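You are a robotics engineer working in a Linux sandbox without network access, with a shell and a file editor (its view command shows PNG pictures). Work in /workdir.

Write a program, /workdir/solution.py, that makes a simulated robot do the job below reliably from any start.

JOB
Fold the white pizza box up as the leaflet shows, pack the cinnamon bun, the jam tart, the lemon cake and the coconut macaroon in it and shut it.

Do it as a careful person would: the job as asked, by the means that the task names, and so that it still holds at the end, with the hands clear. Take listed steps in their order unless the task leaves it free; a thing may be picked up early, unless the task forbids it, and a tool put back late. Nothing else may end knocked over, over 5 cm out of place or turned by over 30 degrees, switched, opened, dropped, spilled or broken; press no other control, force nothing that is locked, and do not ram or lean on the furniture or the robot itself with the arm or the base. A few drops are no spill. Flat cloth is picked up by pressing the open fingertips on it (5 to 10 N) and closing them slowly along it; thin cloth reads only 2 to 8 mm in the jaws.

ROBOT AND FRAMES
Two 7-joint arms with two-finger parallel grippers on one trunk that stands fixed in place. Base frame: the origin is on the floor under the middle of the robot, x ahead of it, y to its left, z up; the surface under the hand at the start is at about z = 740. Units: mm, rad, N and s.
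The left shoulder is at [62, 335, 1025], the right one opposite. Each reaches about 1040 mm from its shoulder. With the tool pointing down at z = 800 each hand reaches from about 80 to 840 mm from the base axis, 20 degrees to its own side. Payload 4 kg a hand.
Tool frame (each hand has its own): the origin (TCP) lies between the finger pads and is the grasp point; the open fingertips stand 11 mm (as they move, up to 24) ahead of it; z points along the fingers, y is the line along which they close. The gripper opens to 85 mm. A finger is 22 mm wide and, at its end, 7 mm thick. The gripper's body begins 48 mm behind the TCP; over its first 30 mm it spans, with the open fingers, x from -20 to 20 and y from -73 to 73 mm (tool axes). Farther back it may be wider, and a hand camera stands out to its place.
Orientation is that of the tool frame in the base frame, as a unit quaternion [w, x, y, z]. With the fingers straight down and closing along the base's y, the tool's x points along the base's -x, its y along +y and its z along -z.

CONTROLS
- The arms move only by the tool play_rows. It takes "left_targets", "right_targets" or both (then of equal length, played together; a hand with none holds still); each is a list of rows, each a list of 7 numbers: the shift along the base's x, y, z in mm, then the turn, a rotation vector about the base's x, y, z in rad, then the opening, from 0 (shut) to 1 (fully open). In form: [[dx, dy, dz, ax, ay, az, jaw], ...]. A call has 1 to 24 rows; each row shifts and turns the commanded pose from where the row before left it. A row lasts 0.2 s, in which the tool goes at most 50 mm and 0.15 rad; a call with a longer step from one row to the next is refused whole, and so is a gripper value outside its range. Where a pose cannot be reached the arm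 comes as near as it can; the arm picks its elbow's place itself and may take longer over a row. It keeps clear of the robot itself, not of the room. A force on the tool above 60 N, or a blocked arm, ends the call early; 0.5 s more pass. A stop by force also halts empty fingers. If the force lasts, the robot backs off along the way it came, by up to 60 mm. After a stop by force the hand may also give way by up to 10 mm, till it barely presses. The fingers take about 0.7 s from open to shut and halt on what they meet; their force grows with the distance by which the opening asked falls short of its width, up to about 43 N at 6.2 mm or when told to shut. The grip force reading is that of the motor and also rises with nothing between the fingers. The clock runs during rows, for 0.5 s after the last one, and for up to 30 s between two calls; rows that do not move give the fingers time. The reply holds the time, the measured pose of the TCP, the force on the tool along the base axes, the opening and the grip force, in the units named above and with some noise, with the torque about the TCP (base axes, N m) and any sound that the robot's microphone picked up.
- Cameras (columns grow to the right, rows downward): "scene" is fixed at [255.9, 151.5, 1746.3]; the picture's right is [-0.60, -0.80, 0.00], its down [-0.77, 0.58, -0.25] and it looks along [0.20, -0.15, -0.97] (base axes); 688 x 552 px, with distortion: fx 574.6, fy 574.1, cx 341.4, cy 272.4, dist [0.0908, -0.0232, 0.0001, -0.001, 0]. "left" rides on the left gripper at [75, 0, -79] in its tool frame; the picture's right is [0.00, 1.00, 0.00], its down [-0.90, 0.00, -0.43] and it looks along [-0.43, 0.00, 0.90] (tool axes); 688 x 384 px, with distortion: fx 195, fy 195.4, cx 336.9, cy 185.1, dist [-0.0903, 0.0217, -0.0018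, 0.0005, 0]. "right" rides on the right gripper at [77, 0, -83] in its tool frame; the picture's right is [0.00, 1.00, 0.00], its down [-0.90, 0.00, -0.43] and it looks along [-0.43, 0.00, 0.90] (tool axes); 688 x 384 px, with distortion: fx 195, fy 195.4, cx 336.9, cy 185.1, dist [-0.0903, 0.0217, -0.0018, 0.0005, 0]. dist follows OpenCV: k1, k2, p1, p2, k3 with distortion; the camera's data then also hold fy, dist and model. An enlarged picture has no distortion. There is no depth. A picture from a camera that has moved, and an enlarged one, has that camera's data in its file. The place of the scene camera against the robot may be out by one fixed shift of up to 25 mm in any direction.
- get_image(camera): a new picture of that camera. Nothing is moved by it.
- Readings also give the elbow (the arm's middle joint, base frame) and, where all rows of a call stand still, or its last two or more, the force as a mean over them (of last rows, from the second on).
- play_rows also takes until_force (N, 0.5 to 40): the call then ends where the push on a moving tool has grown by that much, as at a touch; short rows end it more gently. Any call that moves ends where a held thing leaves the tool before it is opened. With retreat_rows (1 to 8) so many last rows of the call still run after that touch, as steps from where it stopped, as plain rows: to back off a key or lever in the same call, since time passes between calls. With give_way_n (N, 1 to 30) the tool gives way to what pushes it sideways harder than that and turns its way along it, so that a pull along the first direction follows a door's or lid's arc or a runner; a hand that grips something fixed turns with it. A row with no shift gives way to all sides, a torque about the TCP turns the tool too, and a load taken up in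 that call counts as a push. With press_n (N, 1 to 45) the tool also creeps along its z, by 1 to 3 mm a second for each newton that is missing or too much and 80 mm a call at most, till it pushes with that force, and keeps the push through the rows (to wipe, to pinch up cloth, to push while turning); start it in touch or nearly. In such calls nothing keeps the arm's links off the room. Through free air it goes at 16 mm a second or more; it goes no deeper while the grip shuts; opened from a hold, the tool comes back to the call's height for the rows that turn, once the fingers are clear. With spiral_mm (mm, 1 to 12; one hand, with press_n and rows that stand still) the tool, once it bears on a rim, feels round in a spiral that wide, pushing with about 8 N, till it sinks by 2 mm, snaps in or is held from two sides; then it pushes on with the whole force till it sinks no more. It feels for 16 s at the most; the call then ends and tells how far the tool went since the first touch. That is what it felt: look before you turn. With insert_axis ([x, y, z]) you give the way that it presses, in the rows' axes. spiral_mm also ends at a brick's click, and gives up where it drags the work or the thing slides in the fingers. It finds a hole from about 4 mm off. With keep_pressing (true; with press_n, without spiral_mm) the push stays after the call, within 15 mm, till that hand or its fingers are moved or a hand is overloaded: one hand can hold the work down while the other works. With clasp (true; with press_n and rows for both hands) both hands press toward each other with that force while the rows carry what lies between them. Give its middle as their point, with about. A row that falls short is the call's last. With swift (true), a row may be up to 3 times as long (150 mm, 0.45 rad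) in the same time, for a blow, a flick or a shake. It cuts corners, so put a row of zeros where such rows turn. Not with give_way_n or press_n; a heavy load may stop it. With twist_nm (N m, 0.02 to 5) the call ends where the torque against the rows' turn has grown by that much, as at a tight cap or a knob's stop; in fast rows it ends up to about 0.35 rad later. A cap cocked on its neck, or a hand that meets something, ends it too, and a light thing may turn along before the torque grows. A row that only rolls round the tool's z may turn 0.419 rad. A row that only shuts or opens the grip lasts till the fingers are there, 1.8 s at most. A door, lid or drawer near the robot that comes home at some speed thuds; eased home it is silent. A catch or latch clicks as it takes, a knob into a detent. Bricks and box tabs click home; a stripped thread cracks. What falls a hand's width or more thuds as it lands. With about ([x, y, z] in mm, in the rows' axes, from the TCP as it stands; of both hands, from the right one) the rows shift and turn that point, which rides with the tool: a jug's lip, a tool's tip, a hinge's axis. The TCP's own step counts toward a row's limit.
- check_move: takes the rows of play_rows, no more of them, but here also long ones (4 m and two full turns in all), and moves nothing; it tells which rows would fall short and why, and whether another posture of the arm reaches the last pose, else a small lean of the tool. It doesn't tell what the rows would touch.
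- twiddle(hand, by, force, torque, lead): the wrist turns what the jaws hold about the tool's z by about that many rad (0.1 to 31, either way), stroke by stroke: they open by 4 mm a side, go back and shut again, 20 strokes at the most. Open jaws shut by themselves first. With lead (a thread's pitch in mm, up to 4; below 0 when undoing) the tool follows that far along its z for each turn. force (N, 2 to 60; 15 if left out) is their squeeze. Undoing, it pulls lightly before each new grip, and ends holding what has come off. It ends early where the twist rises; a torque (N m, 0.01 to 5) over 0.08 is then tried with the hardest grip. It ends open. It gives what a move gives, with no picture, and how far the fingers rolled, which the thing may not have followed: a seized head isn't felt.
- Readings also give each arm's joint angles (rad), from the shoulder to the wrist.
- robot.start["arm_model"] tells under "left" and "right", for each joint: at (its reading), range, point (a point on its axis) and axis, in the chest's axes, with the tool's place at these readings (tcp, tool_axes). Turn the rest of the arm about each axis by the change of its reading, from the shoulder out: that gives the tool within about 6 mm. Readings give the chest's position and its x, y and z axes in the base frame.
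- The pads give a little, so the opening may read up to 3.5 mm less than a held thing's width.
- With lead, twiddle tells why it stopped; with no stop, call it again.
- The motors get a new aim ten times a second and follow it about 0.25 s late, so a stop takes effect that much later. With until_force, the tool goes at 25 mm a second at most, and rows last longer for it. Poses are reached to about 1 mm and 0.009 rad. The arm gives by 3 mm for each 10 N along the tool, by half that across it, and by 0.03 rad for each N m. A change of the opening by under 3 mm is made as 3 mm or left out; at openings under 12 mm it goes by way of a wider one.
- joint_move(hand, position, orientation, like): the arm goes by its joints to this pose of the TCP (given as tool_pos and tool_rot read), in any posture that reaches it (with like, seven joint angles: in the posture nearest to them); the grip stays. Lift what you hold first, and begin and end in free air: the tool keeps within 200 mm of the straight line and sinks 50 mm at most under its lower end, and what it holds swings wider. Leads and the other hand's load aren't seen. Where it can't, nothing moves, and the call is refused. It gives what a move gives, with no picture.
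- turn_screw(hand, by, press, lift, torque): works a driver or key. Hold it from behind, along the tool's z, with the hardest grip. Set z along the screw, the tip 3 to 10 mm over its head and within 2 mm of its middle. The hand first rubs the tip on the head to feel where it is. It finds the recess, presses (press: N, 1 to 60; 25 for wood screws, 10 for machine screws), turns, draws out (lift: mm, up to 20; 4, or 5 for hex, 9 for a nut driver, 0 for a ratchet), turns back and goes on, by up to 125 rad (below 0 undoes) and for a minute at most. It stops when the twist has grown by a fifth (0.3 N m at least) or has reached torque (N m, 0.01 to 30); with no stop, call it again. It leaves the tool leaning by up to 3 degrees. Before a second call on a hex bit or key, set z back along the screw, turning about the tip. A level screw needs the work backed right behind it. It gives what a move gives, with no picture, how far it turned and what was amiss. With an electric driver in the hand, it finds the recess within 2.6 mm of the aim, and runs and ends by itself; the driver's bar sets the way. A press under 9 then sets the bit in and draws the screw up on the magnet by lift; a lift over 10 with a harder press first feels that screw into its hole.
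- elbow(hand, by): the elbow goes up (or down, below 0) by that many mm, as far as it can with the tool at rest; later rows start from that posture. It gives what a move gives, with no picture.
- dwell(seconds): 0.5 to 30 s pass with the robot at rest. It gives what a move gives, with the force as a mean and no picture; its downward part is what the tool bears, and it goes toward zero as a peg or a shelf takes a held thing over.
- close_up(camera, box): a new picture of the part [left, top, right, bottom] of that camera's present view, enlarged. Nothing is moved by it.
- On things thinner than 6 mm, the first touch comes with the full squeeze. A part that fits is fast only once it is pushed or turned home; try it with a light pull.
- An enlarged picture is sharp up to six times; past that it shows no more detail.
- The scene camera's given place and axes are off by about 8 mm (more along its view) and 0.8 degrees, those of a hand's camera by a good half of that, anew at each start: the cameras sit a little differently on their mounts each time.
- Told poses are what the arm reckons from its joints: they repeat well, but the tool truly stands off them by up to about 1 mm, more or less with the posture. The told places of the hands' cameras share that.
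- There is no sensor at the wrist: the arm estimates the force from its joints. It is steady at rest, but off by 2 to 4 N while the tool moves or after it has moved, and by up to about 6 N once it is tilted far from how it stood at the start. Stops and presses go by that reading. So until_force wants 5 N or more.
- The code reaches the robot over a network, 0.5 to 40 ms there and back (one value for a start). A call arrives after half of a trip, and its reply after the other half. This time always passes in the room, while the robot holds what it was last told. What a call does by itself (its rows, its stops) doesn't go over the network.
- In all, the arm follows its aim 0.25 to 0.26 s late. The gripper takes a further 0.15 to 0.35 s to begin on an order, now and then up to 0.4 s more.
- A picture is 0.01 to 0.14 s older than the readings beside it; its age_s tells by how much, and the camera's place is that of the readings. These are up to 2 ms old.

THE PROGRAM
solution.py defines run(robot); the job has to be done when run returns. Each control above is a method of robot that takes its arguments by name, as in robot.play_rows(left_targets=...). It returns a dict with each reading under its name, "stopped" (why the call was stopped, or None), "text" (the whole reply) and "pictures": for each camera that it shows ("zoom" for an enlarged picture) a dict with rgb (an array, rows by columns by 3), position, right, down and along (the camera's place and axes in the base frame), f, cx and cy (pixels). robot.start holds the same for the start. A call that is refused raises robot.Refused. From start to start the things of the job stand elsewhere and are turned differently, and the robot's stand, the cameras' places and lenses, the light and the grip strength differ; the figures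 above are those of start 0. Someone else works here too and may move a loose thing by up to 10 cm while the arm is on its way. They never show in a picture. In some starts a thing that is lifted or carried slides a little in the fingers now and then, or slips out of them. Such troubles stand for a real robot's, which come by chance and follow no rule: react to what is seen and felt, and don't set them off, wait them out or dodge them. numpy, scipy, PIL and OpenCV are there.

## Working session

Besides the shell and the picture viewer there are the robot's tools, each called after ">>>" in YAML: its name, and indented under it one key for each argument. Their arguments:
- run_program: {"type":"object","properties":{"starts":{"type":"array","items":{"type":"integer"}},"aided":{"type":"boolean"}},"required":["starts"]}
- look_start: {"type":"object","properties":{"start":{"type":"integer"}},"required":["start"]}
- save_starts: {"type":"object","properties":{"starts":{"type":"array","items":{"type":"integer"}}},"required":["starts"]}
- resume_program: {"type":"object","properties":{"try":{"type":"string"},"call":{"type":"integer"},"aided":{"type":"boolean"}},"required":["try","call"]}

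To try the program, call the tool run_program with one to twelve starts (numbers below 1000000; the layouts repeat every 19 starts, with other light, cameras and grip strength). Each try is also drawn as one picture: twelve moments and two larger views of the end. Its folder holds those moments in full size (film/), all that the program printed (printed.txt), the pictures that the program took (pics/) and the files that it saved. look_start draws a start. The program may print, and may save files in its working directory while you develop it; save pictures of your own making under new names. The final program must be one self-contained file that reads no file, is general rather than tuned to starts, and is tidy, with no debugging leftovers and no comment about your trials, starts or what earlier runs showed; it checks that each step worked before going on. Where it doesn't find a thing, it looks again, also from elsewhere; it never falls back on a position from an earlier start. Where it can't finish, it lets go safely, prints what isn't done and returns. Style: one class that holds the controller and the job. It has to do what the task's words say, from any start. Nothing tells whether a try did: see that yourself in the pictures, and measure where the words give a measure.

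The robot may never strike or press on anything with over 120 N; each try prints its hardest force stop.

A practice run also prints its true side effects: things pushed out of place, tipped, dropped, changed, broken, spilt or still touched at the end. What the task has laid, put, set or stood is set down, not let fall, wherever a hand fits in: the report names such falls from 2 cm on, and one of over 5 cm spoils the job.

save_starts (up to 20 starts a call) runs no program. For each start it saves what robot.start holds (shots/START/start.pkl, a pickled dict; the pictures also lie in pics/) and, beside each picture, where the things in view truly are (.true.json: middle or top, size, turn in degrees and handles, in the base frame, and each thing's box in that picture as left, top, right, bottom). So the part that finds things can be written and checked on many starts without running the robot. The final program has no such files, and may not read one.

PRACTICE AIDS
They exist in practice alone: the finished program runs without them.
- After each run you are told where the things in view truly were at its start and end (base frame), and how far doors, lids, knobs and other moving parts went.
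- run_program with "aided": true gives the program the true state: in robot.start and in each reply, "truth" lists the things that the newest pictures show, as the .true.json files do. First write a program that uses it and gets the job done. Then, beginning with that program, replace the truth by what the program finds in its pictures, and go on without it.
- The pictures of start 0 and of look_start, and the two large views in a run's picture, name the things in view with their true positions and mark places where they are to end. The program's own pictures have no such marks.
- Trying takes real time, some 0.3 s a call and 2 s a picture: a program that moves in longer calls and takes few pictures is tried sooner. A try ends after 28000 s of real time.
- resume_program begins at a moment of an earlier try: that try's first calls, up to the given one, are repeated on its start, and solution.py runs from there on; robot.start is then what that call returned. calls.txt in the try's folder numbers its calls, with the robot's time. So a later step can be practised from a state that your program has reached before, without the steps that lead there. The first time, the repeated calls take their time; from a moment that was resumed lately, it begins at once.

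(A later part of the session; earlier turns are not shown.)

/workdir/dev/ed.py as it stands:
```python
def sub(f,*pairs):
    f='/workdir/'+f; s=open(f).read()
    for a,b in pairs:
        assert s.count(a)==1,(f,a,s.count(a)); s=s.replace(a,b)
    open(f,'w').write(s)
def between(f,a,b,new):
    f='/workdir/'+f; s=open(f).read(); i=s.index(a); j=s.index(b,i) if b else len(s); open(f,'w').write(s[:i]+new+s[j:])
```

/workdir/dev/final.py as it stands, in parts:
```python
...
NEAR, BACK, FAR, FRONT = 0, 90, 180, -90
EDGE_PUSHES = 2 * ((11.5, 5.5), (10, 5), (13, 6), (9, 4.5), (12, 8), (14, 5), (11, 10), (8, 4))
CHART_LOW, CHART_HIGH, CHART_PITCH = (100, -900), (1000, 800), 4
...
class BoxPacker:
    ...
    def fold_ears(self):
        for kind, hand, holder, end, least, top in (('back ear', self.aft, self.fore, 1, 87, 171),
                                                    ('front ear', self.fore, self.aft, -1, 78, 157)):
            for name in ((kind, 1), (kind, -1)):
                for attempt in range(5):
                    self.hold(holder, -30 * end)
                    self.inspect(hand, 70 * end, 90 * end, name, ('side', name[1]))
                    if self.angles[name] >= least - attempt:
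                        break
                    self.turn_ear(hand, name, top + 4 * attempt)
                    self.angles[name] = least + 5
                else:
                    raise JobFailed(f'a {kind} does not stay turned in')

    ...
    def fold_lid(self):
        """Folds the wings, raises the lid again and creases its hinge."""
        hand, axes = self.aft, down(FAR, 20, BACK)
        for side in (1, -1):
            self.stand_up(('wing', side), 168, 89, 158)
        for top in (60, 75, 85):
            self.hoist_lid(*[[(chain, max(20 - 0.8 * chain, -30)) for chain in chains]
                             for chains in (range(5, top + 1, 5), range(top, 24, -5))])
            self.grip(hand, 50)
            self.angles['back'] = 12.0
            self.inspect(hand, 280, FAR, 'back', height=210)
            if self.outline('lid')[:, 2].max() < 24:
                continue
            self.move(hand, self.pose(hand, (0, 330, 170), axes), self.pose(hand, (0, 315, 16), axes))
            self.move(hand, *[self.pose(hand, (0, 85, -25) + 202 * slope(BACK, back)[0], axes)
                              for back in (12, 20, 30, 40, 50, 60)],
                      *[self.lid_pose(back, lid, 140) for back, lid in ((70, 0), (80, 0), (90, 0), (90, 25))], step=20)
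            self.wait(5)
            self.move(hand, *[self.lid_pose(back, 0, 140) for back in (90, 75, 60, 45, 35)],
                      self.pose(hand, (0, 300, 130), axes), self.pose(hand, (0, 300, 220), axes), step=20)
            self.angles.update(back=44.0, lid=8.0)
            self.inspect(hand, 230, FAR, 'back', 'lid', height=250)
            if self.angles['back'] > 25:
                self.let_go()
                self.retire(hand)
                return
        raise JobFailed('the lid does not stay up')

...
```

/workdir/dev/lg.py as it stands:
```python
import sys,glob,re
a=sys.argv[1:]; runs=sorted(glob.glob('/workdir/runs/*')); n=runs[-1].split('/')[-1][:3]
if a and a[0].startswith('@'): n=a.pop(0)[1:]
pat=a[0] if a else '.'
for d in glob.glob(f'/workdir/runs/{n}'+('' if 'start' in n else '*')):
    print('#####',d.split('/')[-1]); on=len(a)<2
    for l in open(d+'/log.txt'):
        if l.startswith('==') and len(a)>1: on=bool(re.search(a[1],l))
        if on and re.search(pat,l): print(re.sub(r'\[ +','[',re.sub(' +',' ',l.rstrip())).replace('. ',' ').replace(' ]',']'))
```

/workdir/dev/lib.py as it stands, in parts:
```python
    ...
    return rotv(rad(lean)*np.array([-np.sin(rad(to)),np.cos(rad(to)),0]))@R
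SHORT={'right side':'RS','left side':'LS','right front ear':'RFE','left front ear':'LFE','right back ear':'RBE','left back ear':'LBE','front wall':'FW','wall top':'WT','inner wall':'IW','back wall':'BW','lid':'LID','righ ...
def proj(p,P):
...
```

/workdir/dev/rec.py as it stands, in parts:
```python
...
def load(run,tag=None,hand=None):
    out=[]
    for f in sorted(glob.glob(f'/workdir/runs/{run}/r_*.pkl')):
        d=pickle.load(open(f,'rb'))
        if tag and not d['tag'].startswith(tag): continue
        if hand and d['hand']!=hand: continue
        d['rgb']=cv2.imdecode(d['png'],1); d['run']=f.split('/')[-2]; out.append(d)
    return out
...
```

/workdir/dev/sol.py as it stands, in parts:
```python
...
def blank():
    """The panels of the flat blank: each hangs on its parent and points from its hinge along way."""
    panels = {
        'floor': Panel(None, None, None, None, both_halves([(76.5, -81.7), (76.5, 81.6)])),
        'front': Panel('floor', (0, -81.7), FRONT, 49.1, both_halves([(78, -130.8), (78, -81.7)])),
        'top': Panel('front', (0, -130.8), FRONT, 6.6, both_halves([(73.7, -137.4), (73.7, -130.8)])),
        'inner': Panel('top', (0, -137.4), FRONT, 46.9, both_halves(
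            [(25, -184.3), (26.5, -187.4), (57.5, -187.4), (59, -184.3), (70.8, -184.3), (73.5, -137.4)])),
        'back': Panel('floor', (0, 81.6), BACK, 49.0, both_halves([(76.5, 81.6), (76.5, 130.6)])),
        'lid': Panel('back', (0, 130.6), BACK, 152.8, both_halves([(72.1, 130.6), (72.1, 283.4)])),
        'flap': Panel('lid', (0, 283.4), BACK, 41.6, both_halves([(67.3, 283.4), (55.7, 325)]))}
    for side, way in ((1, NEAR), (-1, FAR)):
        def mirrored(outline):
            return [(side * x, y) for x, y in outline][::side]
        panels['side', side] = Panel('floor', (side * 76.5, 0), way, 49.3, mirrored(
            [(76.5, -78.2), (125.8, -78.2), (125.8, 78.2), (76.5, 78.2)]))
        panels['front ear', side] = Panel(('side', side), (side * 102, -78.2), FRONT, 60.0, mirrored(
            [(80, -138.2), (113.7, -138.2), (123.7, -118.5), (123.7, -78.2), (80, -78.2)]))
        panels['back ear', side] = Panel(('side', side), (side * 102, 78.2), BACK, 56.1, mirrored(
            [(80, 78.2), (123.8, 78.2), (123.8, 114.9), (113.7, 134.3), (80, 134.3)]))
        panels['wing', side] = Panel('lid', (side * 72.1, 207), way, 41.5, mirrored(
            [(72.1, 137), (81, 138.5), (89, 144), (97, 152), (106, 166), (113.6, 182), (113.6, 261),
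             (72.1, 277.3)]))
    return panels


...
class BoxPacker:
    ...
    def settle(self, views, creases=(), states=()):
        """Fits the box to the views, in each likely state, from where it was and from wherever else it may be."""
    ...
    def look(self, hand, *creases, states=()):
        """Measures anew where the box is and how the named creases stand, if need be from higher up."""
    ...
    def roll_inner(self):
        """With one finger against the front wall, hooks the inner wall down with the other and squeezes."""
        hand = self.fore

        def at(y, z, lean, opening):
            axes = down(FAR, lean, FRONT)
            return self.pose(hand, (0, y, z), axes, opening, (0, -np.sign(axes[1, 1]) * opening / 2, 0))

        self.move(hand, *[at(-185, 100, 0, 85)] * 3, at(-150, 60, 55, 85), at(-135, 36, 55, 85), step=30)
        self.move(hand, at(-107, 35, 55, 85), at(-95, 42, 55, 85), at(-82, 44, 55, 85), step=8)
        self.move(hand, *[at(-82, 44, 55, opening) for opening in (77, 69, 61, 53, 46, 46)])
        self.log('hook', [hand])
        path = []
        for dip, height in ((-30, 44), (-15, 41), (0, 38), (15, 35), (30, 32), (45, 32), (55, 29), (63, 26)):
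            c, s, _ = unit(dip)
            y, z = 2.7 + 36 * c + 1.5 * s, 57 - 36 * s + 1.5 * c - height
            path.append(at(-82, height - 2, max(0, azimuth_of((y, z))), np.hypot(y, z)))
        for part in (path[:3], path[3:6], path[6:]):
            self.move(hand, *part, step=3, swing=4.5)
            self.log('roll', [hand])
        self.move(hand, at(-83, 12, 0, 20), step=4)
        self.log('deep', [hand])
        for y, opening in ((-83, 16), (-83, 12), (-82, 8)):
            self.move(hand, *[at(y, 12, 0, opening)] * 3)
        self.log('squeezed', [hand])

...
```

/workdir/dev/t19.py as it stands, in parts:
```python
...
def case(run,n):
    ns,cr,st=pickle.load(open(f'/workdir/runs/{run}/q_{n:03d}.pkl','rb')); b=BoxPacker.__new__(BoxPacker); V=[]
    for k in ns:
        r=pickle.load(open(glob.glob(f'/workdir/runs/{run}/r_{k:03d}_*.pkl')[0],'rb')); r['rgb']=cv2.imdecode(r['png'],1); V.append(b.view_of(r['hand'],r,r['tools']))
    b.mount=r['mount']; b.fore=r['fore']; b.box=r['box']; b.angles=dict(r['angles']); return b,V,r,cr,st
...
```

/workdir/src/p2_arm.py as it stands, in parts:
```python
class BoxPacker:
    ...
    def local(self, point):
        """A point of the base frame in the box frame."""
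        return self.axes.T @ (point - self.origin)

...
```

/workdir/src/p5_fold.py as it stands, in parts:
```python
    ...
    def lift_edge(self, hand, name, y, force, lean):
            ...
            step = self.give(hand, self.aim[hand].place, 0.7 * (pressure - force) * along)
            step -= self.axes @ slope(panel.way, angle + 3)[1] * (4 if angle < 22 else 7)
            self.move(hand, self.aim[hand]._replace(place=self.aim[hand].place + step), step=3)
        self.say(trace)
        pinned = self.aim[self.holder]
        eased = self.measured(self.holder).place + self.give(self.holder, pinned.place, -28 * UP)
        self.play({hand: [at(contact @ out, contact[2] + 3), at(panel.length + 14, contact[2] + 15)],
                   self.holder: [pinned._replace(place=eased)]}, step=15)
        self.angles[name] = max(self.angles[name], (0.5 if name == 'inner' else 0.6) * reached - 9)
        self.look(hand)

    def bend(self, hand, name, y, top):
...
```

```bash
cd /workdir && sed -n '/def lift_edge/,/def bend/p' src/p5_fold.py | grep -n "log\|trace\|say"; python3 dev/lg.py @100_start3010 "lift|==|BAD" | cut -c1-210 | head -70
```

```text
21:        self.log('push')
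22:        reached, trace = 0.0, ''
29:            trace += f' |{angle:.0f} r{edge @ along:.0f} N{pressure:.0f} T{-self.push(hand) @ under:.0f}'
38:        self.say(trace)
##### 100_start3010
== survey call 0 t 0.0
== fold_sides call 30 t 60.0
54 see lift_edge 0.85 mv2 err(0.7,0.8,0.1)
63 see stand_up 0.77 mv4 nS=104 nBE=-13 nS=104 err(0.6,1.4,0.1) nS-31 nFE-30 BAD
106 see lift_edge 0.90 mv0 err(0.3,0.7,-0.1)
== fold_ears call 125 t 244.1
== fold_front call 178 t 349.8
203 see lift_edge 0.75 mv0 err(-0.1,-0.8,-0.1)
== fold_back call 257 t 492.9
281 see lift_edge 0.89 mv0 err(0.3,0.5,0.0)
== fold_lid call 306 t 573.0
321 see lift_edge 0.78 mv1 err(0.6,0.5,0.1)
338 see lift_edge 0.62 mv0 err(0.5,0.2,0.1) nW-11
348 see lift_edge 0.62 mv0 err(0.6,0.2,0.1) nW-12
359 see lift_edge 0.62 mv0 err(0.5,0.2,0.0) nW-13
369 see lift_edge 0.59 mv0 err(0.6,0.2,0.0) nW-13
379 see lift_edge 0.59 mv0 err(0.7,-0.1,0.0) nW-14
389 see lift_edge 0.59 mv0 err(0.7,0.1,0.1) nW-14
400 see lift_edge 0.60 mv0 err(0.7,0.1,-0.0) nW-14
410 see lift_edge 0.61 mv0 err(0.8,0.1,-0.0) nW-14
420 see lift_edge 0.62 mv0 err(0.6,0.2,-0.0) nW-13
430 see lift_edge 0.62 mv0 err(0.8,0.0,0.0) nW-15
440 see lift_edge 0.62 mv0 err(0.6,0.2,-0.1) nW-15
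450 see lift_edge 0.59 mv0 err(0.7,-0.0,-0.0) nW-15
474 see lift_edge 0.78 mv0 err(1.0,0.6,0.2)
489 see lift_edge 0.74 mv0 err(0.7,0.4,0.1)
507 see lift_edge 0.72 mv1 err(0.7,0.8,0.1)
== pack_all call 543 t 942.5
== shut call 656 t 1096.6
```

```bash
cd /workdir && python3 dev/lg.py @100_start3010 . fold_lid | cut -c1-200 | sed -n '1,22p;48,66p'; python3 dev/lg.py @100_start3010 . fold_sides | cut -c1-200 | sed -n '5,14p';  python3 dev/lg.py @100_start3017 "\||==|lift" | cut -c1-150
```

```text
##### 100_start3010
== fold_lid call 306 t 573.0
309 see stand_up 0.78 mv0 err(0.4,0.8,0.1)
313 push l[0.5 166 6.7] P[1 1 -23] r[77.8 202.6 2.6] P[-11 0 -5] w68.8/7.6 box(-0.3,-0.8,-0.0 tilt1) FL62
 |-1 r39 N11 T-5 |0 r38 N11 T1 |6 r38 N9 T4 |12 r37 N10 T5 |18 r36 N9 T7 |39 r28 N-3 T1
321 see lift_edge 0.78 mv1 err(0.6,0.5,0.1)
324 see stand_up 0.78 mv0 err(0.2,0.5,-0.2)
328 push l[0.9 166.4 6.5] P[0 4 -25] r[77.8 201.9 2] P[-10 0 -5] w68.4/7.4 box(-0.2,-0.4,0.2 tilt1) nW4
 |1 r39 N10 T-5 |2 r39 N8 T2 |8 r38 N9 T3 |14 r38 N9 T5 |19 r38 N10 T6 |27 r38 N8 T6 |41 r37 N7 T6 |58 r35 N3 T4
338 see lift_edge 0.62 mv0 err(0.5,0.2,0.1) nW-11
341 see stand_up 0.72 mv0 err(0.7,0.4,0.0) nW-11
345 push l[1 166.3 6.5] P[1 4 -25] r[58.8 204.8 15.3] P[-4 0 -1] w67.7/3.4 box(-0.7,-0.4,-0.0 tilt1) nW57
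 |41 r26 N3 T2
348 see lift_edge 0.62 mv0 err(0.6,0.2,0.1) nW-12
351 see stand_up 0.69 mv0 err(0.5,0.2,-0.0) nW-12
355 push l[1.1 166.6 6.6] P[1 0 -23] r[65.5 203 13.2] P[-4 1 0] w66.8/3.6 box(-0.5,-0.2,0.0 tilt1) nW47
 |31 r31 N3 T2 |46 r29 N4 T2
359 see lift_edge 0.62 mv0 err(0.5,0.2,0.0) nW-13
362 see stand_up 0.67 mv0 err(0.3,0.3,-0.0) nW-13
366 push l[1.3 166.6 6.5] P[0 4 -25] r[59 203.5 16.9] P[-4 1 0] w67.7/3.1 box(-0.3,-0.3,0.0 tilt1) nW56
 |41 r26 N3 T2
369 see lift_edge 0.59 mv0 err(0.6,0.2,0.0) nW-13
437 push l[0.5 166.7 6.4] P[0 2 -26] r[60.7 202.6 16.2] P[-2 0 1] w67.7/2.8 box(-0.6,-0.0,0.1 tilt1) nW55
 |41 r28 N1 T2
440 see lift_edge 0.62 mv0 err(0.6,0.2,-0.1) nW-15
443 see stand_up 0.72 mv0 err(0.8,-0.1,-0.1) nW-15
447 push l[0.2 166.8 6.5] P[0 2 -25] r[54.3 202 19.4] P[-3 1 0] w67.1/2.6 box(-0.8,0.1,0.1 tilt1) nW63
 |53 r25 N1 T3
450 see lift_edge 0.59 mv0 err(0.7,-0.0,-0.0) nW-15
453 bent r[48.3 202.3 17.5] P[-2 0 -1] box(-0.7,-0.0,0.0 tilt1) nW158
459 see stand_up 0.77 mv1 nW=94 nW=94 err(1.2,0.9,0.2) IW+4
462 see stand_up 0.81 mv0 err(0.9,0.4,0.1)
466 push l[0.5 166.5 6.4] P[-3 2 -26] r[-78.6 202.8 2.3] P[12 0 -6] w68.8/6.6 box(-0.9,-0.4,-0.1 tilt1) nW93
 |-1 r39 N12 T-6 |-0 r38 N15 T1 |5 r39 N14 T3 |9 r39 N11 T4 |14 r39 N11 T6 |22 r32 N2 T2
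474 see lift_edge 0.78 mv0 err(1.0,0.6,0.2)
477 see stand_up 0.83 mv0 err(1.2,0.7,0.3)
481 push l[1 166.6 6.4] P[-2 2 -25] r[-78.2 202.3 1.8] P[9 0 -5] w68.4/5.1 box(-1.2,-0.7,-0.3 tilt1) fW2
 |-2 r39 N9 T-5 |-1 r38 N13 T-0 |4 r38 N11 T2 |9 r38 N10 T4 |14 r38 N9 T6 |22 r33 N1 T2
489 see lift_edge 0.74 mv0 err(0.7,0.4,0.1)
492 see stand_up 0.79 mv0 err(0.6,0.4,0.2)
496 push l[1.2 166.8 6.6] P[-3 3 -26] r[-78.1 203.4 2.7] P[13 0 -4] w68.0/6.8 box(-0.6,-0.4,-0.2 tilt1)
38 see stand_up 0.94 mv1 err(0.2,0.8,0.2)
42 push l[1.4 -30.7 7.1] P[3 -2 -23] r[90.3 5.6 2.3] P[-11 1 -5] w68.8/7.5 box(-0.2,-1.0,-0.2)
 |-1 r47 N11 T-5 |-1 r47 N11 T2 |4 r46 N11 T3 |8 r46 N11 T4 |13 r46 N9 T5 |19 r45 N9 T6 |24 r45 N10 T5 |36 r45 N11 T5 |48 r45 N11 T5 |58 r46 N10 T5
54 see lift_edge 0.85 mv2 err(0.7,0.8,0.1)
57 bent r[51.9 4.7 24.3] P[-12 -2 -12] box(-4.0,-1.9,1.4) nS142 nFE-14 nBE-14
63 see stand_up 0.77 mv4 nS=104 nBE=-13 nS=104 err(0.6,1.4,0.1) nS-31 nFE-30 BAD
68 slid [624.9 -274.4 160.8] [534.9 -234.4 189] r[156.3 44.7 20.5] P[1 2 1] w2.9/26.1 box(98.6,-9.8,28.3) nS90 nFE-12 nBE-12
71 see slide_box 0.99 mv1 err(0.1,0.8,-0.1)
74 see hold 0.94 mv2 err(0.5,-0.7,-0.1)
77 hold l[1.5 -31.1 6.5] P[1 -3 -27] box(-0.5,0.7,0.1) nS85
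##### 100_start3017
== survey call 0 t 0.0
== fold_sides call 30 t 62.5
 |-0 r47 N11 T-6 |2 r46 N9 T0 |6 r45 N11 T1 |11 r45 N11 T3 |24 r39 N1 T0
50 see lift_edge 0.94 mv3 err(-0.6,0.1,0.2)
 |-0 r47 N9 T-5 |1 r46 N8 T1 |6 r46 N10 T1 |11 r45 N8 T3 |16 r45 N9 T4 |29 r40 N1 T0
65 see lift_edge 0.92 mv2 err(-0.3,0.6,0.3)
 |-0 r47 N14 T-7 |2 r46 N10 T-1 |7 r45 N12 T2 |12 r44 N13 T3 |25 r37 N2 T1
79 see lift_edge 0.90 mv4 err(-0.4,0.7,0.3)
 |0 r47 N8 T-6 |1 r47 N10 T-0 |5 r47 N9 T1 |9 r47 N9 T3 |14 r47 N8 T4 |26 r42 N3 T1
94 see lift_edge 0.91 mv1 err(-0.4,0.3,-0.0)
 |0 r46 N12 T-5 |2 r45 N11 T1 |7 r44 N11 T2 |12 r44 N11 T3 |16 r44 N10 T5 |32 r37 N1 T0
109 see lift_edge 0.92 mv3 err(-0.4,0.2,0.2)
 |0 r45 N13 T-6 |2 r45 N12 T0 |8 r44 N12 T2 |13 r44 N12 T3 |19 r42 N11 T4 |37 r34 N0 T1
124 see lift_edge 0.92 mv7 err(-0.8,-0.8,0.2)
 |3 r47 N11 T-7 |3 r47 N10 T-1 |8 r47 N11 T1 |12 r46 N10 T3 |17 r46 N10 T5 |23 r45 N9 T5 |32 r46 N9 T6 |43 r46 N9 T6 |53 r47 N12 T6 |65 r48 N13 T6
143 see lift_edge 0.87 mv2 err(0.2,0.1,0.1)
 |-1 r47 N10 T-7 |0 r45 N13 T-0 |5 r45 N12 T1 |9 r45 N12 T2 |15 r45 N11 T3 |20 r45 N10 T4 |26 r45 N11 T4 |36 r45 N10 T4 |46 r45 N11 T3 |55 r46 N11 T4
204 see lift_edge 0.78 mv2 err(-1.0,0.8,0.1)
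== fold_ears call 223 t 378.3
== fold_front call 290 t 516.5
 |-1 r45 N11 T-6 |-1 r45 N11 T-1 |3 r45 N10 T0 |10 r45 N11 T1 |14 r45 N12 T3 |20 r45 N11 T3 |25 r45 N14 T3 |35 r46 N11 T5 |46 r46 N10 T6 |57 r47 N12 T
309 see lift_edge 0.75 mv1 err(-0.5,0.2,-0.2) IW+5
== fold_back call 359 t 644.8
 |-1 r38 N11 T-5 |2 r38 N13 T-0 |8 r38 N12 T1 |13 r38 N12 T2 |20 r38 N10 T2 |27 r38 N11 T3 |38 r38 N11 T3 |52 r38 N11 T3 |64 r39 N12 T3
383 see lift_edge 0.83 mv0 err(-0.3,1.1,0.2)
== fold_lid call 408 t 724.9
 |-0 r39 N11 T-4 |3 r38 N11 T0 |9 r38 N10 T2 |14 r38 N10 T4 |29 r31 N1 T0
422 see lift_edge 0.76 mv1 err(0.2,0.6,0.2)
 |-0 r39 N10 T-7 |1 r39 N11 T-0 |7 r39 N10 T1 |12 r39 N10 T4 |25 r34 N3 T-1
436 see lift_edge 0.76 mv0 err(0.2,0.5,0.2)
 |-0 r39 N13 T-5 |3 r38 N11 T1 |8 r38 N12 T2 |14 r37 N12 T3 |21 r37 N11 T4 |38 r30 N2 T1
451 see lift_edge 0.76 mv0 err(-0.0,0.2,0.2)
 |2 r39 N9 T-6 |3 r39 N10 T1 |8 r39 N9 T1 |14 r40 N8 T3 |27 r35 N2 T1
465 see lift_edge 0.75 mv1 err(-0.0,0.1,0.2)
 |2 r39 N12 T-4 |5 r39 N12 T1 |11 r39 N11 T2 |15 r38 N12 T3 |22 r38 N11 T5 |39 r32 N1 T0
480 see lift_edge 0.75 mv0 err(0.4,0.4,0.3)
 |2 r38 N13 T-4 |6 r38 N14 T-0 |12 r37 N13 T2 |18 r37 N13 T5 |24 r37 N12 T6 |39 r37 N13 T6 |51 r38 N14 T8 |64 r39 N14 T8
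497 see lift_edge 0.69 mv1 err(-0.0,0.5,-0.1)
 |-1 r39 N13 T-5 |0 r38 N12 T-1 |5 r38 N11 T1 |12 r38 N12 T2 |18 r38 N11 T4 |24 r38 N11 T3 |37 r38 N10 T4 |48 r38 N11 T3 |61 r39 N9 T4
524 see lift_edge 0.80 mv1 err(0.3,1.1,0.2)
== pack_all call 560 t 956.5
== shut call 672 t 1106.0
```

```bash
cd /workdir && nproc && cat dev/t19.py && sed -n 1,40p dev/rec.py
```

```text
2
import sys; sys.path.insert(0,'/workdir/dev')
from rec import *
from sol import *
def case(run,n):
    ns,cr,st=pickle.load(open(f'/workdir/runs/{run}/q_{n:03d}.pkl','rb')); b=BoxPacker.__new__(BoxPacker); V=[]
    for k in ns:
        r=pickle.load(open(glob.glob(f'/workdir/runs/{run}/r_{k:03d}_*.pkl')[0],'rb')); r['rgb']=cv2.imdecode(r['png'],1); V.append(b.view_of(r['hand'],r,r['tools']))
    b.mount=r['mount']; b.fore=r['fore']; b.box=r['box']; b.angles=dict(r['angles']); return b,V,r,cr,st
def draw(b,v):
    im=cv2.resize(v['rgb'].astype(np.uint8),None,fx=2,fy=2); e=b.edges_shown(v); a=b.agreement(v)
    for p,w in zip(e.pixels,a): cv2.circle(im,tuple(int(x) for x in 2*p+.5),2,(0,255,0) if w>.4 else (255,0,0),-1)
    return im[:,250:1150]
if __name__=='__main__':
    ims=[]
    for run,n in (('072_start84',78),('072_start45',251)):
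        b,V,r,cr,st=case(run,n); b.settle(V,cr,st); print([b.merit([v]) for v in V],b.box); k=int(n==78); ims+=[draw(b,V[k])]
        b.box=r['tbox']; b.angles.update(r['tang']); print([b.merit([v]) for v in V],b.box); b.fit(V,cr,spans=(4,3)); print([b.merit([v]) for v in V],b.box); ims+=[draw(b,V[k])]
    tile(ims,2,W=700)
import glob,pickle,cv2,numpy as np,sys,time
np.set_printoptions(precision=2,suppress=True,linewidth=200)
def load(run,tag=None,hand=None):
    out=[]
    for f in sorted(glob.glob(f'/workdir/runs/{run}/r_*.pkl')):
        d=pickle.load(open(f,'rb'))
        if tag and not d['tag'].startswith(tag): continue
        if hand and d['hand']!=hand: continue
        d['rgb']=cv2.imdecode(d['png'],1); d['run']=f.split('/')[-2]; out.append(d)
    return out
def tile(ims,c,name='s',W=None,labels=None):
    W=W or min(ims[0].shape[1],1900//c); H=int(W*max(i.shape[0]/i.shape[1] for i in ims)); o=[]
    for j,im in enumerate(ims):
        if im.ndim==2: im=np.dstack([im]*3)
        k=min(W/im.shape[1],H/im.shape[0]); im=cv2.resize(np.ascontiguousarray(im[:,:,::-1]).astype(np.uint8),None,fx=k,fy=k,interpolation=cv2.INTER_AREA)[:H,:W]
        z=np.zeros((H,W,3),np.uint8); z[:im.shape[0],:im.shape[1]]=im
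        if labels: cv2.putText(z,str(labels[j]),(4,H-6),0,.5,(0,255,255),1)
        o.append(z)
    while len(o)%c: o.append(o[0]*0)
    cv2.imwrite(f'/workdir/pics/{name}.png',np.vstack([np.hstack(o[i:i+c]) for i in range(0,len(o),c)]))
```

```bash
cd /workdir && cat > dev/t22.py <<'E'
from t19 import *
import re,os
from multiprocessing import Pool
def one(a):
    run,n,stage,k=a
    try: b,V,r,cr,st=case(run,n)
    except Exception as e: return None
    s=r['self']; hand=s['fore'] if stage=='fold_front' else s['aft']
    x,y,_=b.local(r['tools'][hand][0])
    name='inner' if y<-100 else 'flap' if y>280 else ('wing' if y>130 else 'side',int(np.sign(x)))
    if name not in r['fresh']: return None
    est=b.angles[name]
    if est>=18 and k%6: return None
    ok=b.settle(V,[name])
    return run,n,name,est,r['tang'][name],b.angles[name],ok
J=[]
for d in sorted(glob.glob('/workdir/runs/09[01]_*')+glob.glob('/workdir/runs/100_*')+glob.glob('/workdir/runs/07[0-6]_*')):
    if not os.path.exists(d+'/log.txt'): continue
    for l in open(d+'/log.txt'):
        if l.startswith('=='): stage=l.split()[1]
        if 'see lift_edge' in l: J.append((d.split('/')[-1],int(l.split()[0]),stage,len(J)))
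R=[r for r in Pool(2).map(one,J) if r]
pickle.dump(R,open('/workdir/pics/t22.pkl','wb'))
for kind in('side','wing','inner','flap'):
    print(kind,'est/true/seen:',' '.join(f'{e:.0f}/{t:.0f}/{m:.0f}'+('' if ok else '!') for _,_,nm,e,t,m,ok in sorted(R,key=lambda r:r[4]) if kind in nm))
E
OMP_NUM_THREADS=1 timeout 560 python3 dev/t22.py
```

```text
side est/true/seen: 0/0/1 0/0/0 0/0/1 0/0/0 1/0/-1 0/0/-0 0/0/-1 0/0/-0 0/0/1 0/0/1 3/0/1 0/0/-1 1/0/-0 0/0/-0 0/0/-0 0/0/-0 1/1/-0 3/2/2 3/2/2 2/2/2 6/4/5 28/21/21 24/22/22 25/22/22 24/22/24 25/23/23 30/25/24 28/27/26 30/28/29
wing est/true/seen: 0/0/-0 0/0/-1 0/0/-1 0/0/-1 0/0/-1 0/0/-1 1/0/-0 3/1/1 2/1/2 0/2/1 2/2/1 2/2/3 4/2/1 0/2/2 2/4/3 3/5/6 8/6/6 8/8/8 24/22/21 27/25/27 29/26/27 29/27/28 16/27/26 27/27/27 30/28/29 16/28/28 16/29/29 16/29/30 28/29/30 17/31/31 16/31/32 17/31/31 17/31/31 17/31/32 17/32/34 18/32/34 18/33/34
inner est/true/seen: 20/11/17 19/12/17 19/13/17 21/13/19 20/13/18 20/14/15 20/14/15 21/14/17 19/14/13 20/15/19 21/16/17 23/17/21 21/18/18
flap est/true/seen: 27/26/24 28/26/29 29/27/27 27/27/26
```

```bash
cd /workdir && python3 - <<'E'
import glob,pickle,numpy as np
np.set_printoptions(precision=1,suppress=True,linewidth=200)
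for pat in('09[01]','100'):
    A={}
    for d in sorted(glob.glob(f'runs/{pat}_*')):
        for st,ns in(('fold_front',('back ear','front ear','side')),('pack_all',('lid wing',))):
            T=pickle.load(open(f'{d}/s_{st}.pkl','rb'))['T']
            for n in ns: A.setdefault(n,[]).extend(T[f'white pizza box {w} {n}']['now'] for w in('left','right'))
        A.setdefault('squeezes',[]).append(open(d+'/log.txt').read().count(' cage '))
    print(pat,{k:np.percentile(v,[0,25,50,75,100]) for k,v in A.items()})
import sys
sys.path.insert(0,'dev')
from ed import sub
sub('src/p5_fold.py',('''* reached - 9)
        self.look(hand)
''','''* reached - 9)
        self.look(hand, *([] if reached > 55 else [name]))
'''))
E
sed -n '/self.say(trace)/,/def bend/p' src/p5_fold.py
```

```text
09[01] {'back ear': array([ 84.7,  91.7,  95. ,  97.8, 102.4]), 'front ear': array([83.4, 85.8, 86.7, 87.8, 89.8]), 'side': array([81.7, 90.2, 90.7, 91.2, 91.9]), 'lid wing': array([90.5, 94.3, 95.2, 97.1, 99.2]), 'squeezes': array([1. , 1. , 2. , 2.5, 6. ])}
100 {'back ear': array([86.9, 89.2, 92.2, 93. , 96.9]), 'front ear': array([83.8, 84.4, 85.3, 85.5, 86.5]), 'side': array([85.7, 87.5, 89.7, 89.9, 91.9]), 'lid wing': array([92.2, 92.7, 93. , 93.3, 94.5]), 'squeezes': array([1. , 1.2, 2. , 3.5, 5. ])}
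        self.say(trace)
        pinned = self.aim[self.holder]
        eased = self.measured(self.holder).place + self.give(self.holder, pinned.place, -28 * UP)
        self.play({hand: [at(contact @ out, contact[2] + 3), at(panel.length + 14, contact[2] + 15)],
                   self.holder: [pinned._replace(place=eased)]}, step=15)
        self.angles[name] = max(self.angles[name], (0.5 if name == 'inner' else 0.6) * reached - 9)
        self.look(hand, *([] if reached > 55 else [name]))

    def bend(self, hand, name, y, top):
```

```bash
cd /workdir && python3 - <<'E'
import sys
sys.path.insert(0,'dev')
from ed import sub
sub('src/p6_job.py',("1, 87, 171)","1, 87, 174)"),("-1, 78, 157)","-1, 78, 159)"),("168, 89, 158)","168, 89, 161)"))
sub('src/p0_head.py',("(14, 5), (11, 10), (8, 4))","(14, 5), (11, 10)) + 2 * ((15.5, 5), (8, 4))"))
E
python3 dev/lg.py @100 "cage|squeezed" fold_front | cut -c1-130; python3 dev/fin.py && diff dev/final_092.py dev/final.py | grep '^>' ; bash dev/mk.sh | tail -2; cp dev/final.py solution.py; cp dev/final.py dev/final_101.py; rm -rf src_101; cp -r src src_101
```

```text
##### 100_start4022
264 squeezed l[-2 -74 21.7] P[-2 0 -11] w19.2/39.4 box(0.9,0.2,-0.2) WT94 IW66
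266 cage l[-42.9 -76.5 16.2] P[-4 -1 -6] w13.5/24.4 box(0.9,0.1,-0.2) WT72 IW102
268 cage l[-45.3 -78.4 24.5] P[1 -1 -2] w9.6/26.7 box(1.0,0.3,-0.3) WT81 IW99
##### 100_start3010
238 squeezed l[-0.8 -72.2 18.2] P[0 -7 -7] w20.3/28.4 box(-0.1,1.7,-0.2) FW89 WT92 IW68
240 cage l[-40.8 -77.7 14.4] P[-5 0 -4] w9.5/12.8 box(-1.1,1.0,-0.5) WT74 IW106
##### 100_start3017
341 squeezed l[0.7 -78.7 13.9] P[-1 1 -2] w9.6/4.8 box(0.6,-0.4,-0.3) WT77 IW103
343 cage l[-45.5 -78.9 13.4] P[3 1 0] w9.6/19.4 box(0.6,-0.4,-0.3) WT81 IW99
##### 100_start3005
244 squeezed l[-1.6 -73.1 19.3] P[-1 -3 -9] w20.8/22.7 box(0.5,-0.5,0.0) WT96 IW64
246 cage l[-42 -74.4 15.5] P[-5 -4 -1] w18.9/25.6 box(0.2,-0.6,0.1) WT84 IW82
248 cage l[-44.1 -76.3 23.5] P[-1 -5 1] w15.1/21.7 box(0.4,-0.6,-0.1) WT78 IW90
250 cage l[-45.2 -76.1 16.2] P[-2 -3 -4] w15.1/22.3 box(0.4,-0.6,-0.1) WT74 IW96
252 cage l[-45.5 -78.2 23.5] P[1 -2 2] w10.5/12.9 box(0.4,-0.7,-0.1) WT70 IW109
##### 100_start4027
229 squeezed r[-2 -74.3 18.7] P[-4 -9 -13] w20.5/26.0 box(0.7,-0.5,0.0) WT95 IW65
231 cage r[-43.4 -77.1 14.8] P[-4 -2 -6] w15.5/24.9 box(-0.4,-1.4,0.7) WT75 IW96
233 cage r[-45 -79.8 23.7] P[-2 0 0] w9.7/12.0 box(-0.4,-1.3,0.7) WT71 IW109
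##### 100_start4023
246 squeezed l[-1.9 -73.4 18.9] P[-2 -4 -8] w20.3/21.9 box(-0.6,-0.0,-0.0) WT96 IW64
248 cage l[-41.5 -73.6 14.5] P[-5 -3 -3] w19.9/24.7 box(-0.7,-0.3,-0.1) WT87 IW77
250 cage l[-43.9 -75.6 23.2] P[-2 -3 0] w16.0/20.7 box(-0.7,-0.3,-0.1) WT81 IW85
252 cage l[-45.4 -74.9 16.3] P[-1 -5 -5] w17.2/24.5 box(-0.7,-0.3,-0.1) WT80 IW88
254 cage l[-44.6 -76.6 23.7] P[-1 -3 -1] w14.4/18.3 box(-0.7,-0.5,-0.1) WT76 IW94
256 cage l[-44.8 -77.8 15.4] P[0 -3 -5] w10.9/11.0 box(-0.7,-0.4,-0.1) WT70 IW108
1470 lines
> EDGE_PUSHES = 2 * ((11.5, 5.5), (10, 5), (13, 6), (9, 4.5), (12, 8), (14, 5), (11, 10)) + 2 * ((15.5, 5), (8, 4))
>     def anchor(self, hand):
>         """Counts a free hand's next rows from where it is measured, so that the rows' small errors don't add up."""
>         self.aim[hand] = self.aim[hand]._replace(place=self.measured(hand).place)
> 
>         if hand != self.holder:
>             self.anchor(hand)
>         self.look(hand, *([] if reached > 55 else [name]))
>         hinge = np.array([side * 77, panel.hinge[1], 9])
>         for kind, hand, holder, end, least, top in (('back ear', self.aft, self.fore, 1, 87, 174),
>                                                     ('front ear', self.fore, self.aft, -1, 78, 159)):
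>             self.stand_up(('wing', side), 168, 89, 161)
real 39 sim 982.8000000000013 719 169
```

```bash
cd /workdir && cmp solution.py dev/final_101.py && echo same && wc solution.py && python3 -m py_compile solution.py && diff dev/final_092.py dev/final_101.py; ls
```

```text
same
 1469  9410 78234 solution.py
25c25
< EDGE_PUSHES = 2 * ((11.5, 5.5), (10, 5), (13, 6), (9, 4.5), (12, 8), (14, 5), (11, 10), (8, 4))
---
> EDGE_PUSHES = 2 * ((11.5, 5.5), (10, 5), (13, 6), (9, 4.5), (12, 8), (14, 5), (11, 10)) + 2 * ((15.5, 5), (8, 4))
231a232,235
>     def anchor(self, hand):
>         """Counts a free hand's next rows from where it is measured, so that the rows' small errors don't add up."""
>         self.aim[hand] = self.aim[hand]._replace(place=self.measured(hand).place)
> 
359a364,365
>         if hand != self.holder:
>             self.anchor(hand)
784c790
<         self.look(hand)
---
>         self.look(hand, *([] if reached > 55 else [name]))
817c823
<         hinge = np.array([side * 77, panel.hinge[1], 8])
---
>         hinge = np.array([side * 77, panel.hinge[1], 9])
995,996c1001,1002
<         for kind, hand, holder, end, least, top in (('back ear', self.aft, self.fore, 1, 87, 171),
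<                                                     ('front ear', self.fore, self.aft, -1, 78, 157)):
---
>         for kind, hand, holder, end, least, top in (('back ear', self.aft, self.fore, 1, 87, 174),
>                                                     ('front ear', self.fore, self.aft, -1, 78, 159)):
1202c1208
<             self.stand_up(('wing', side), 168, 89, 158)
---
>             self.stand_up(('wing', side), 168, 89, 161)
__pycache__
dev
pics
runs
shots
solution.py
src
src_035
src_045b
src_076
src_083
src_092
src_101
start0
```

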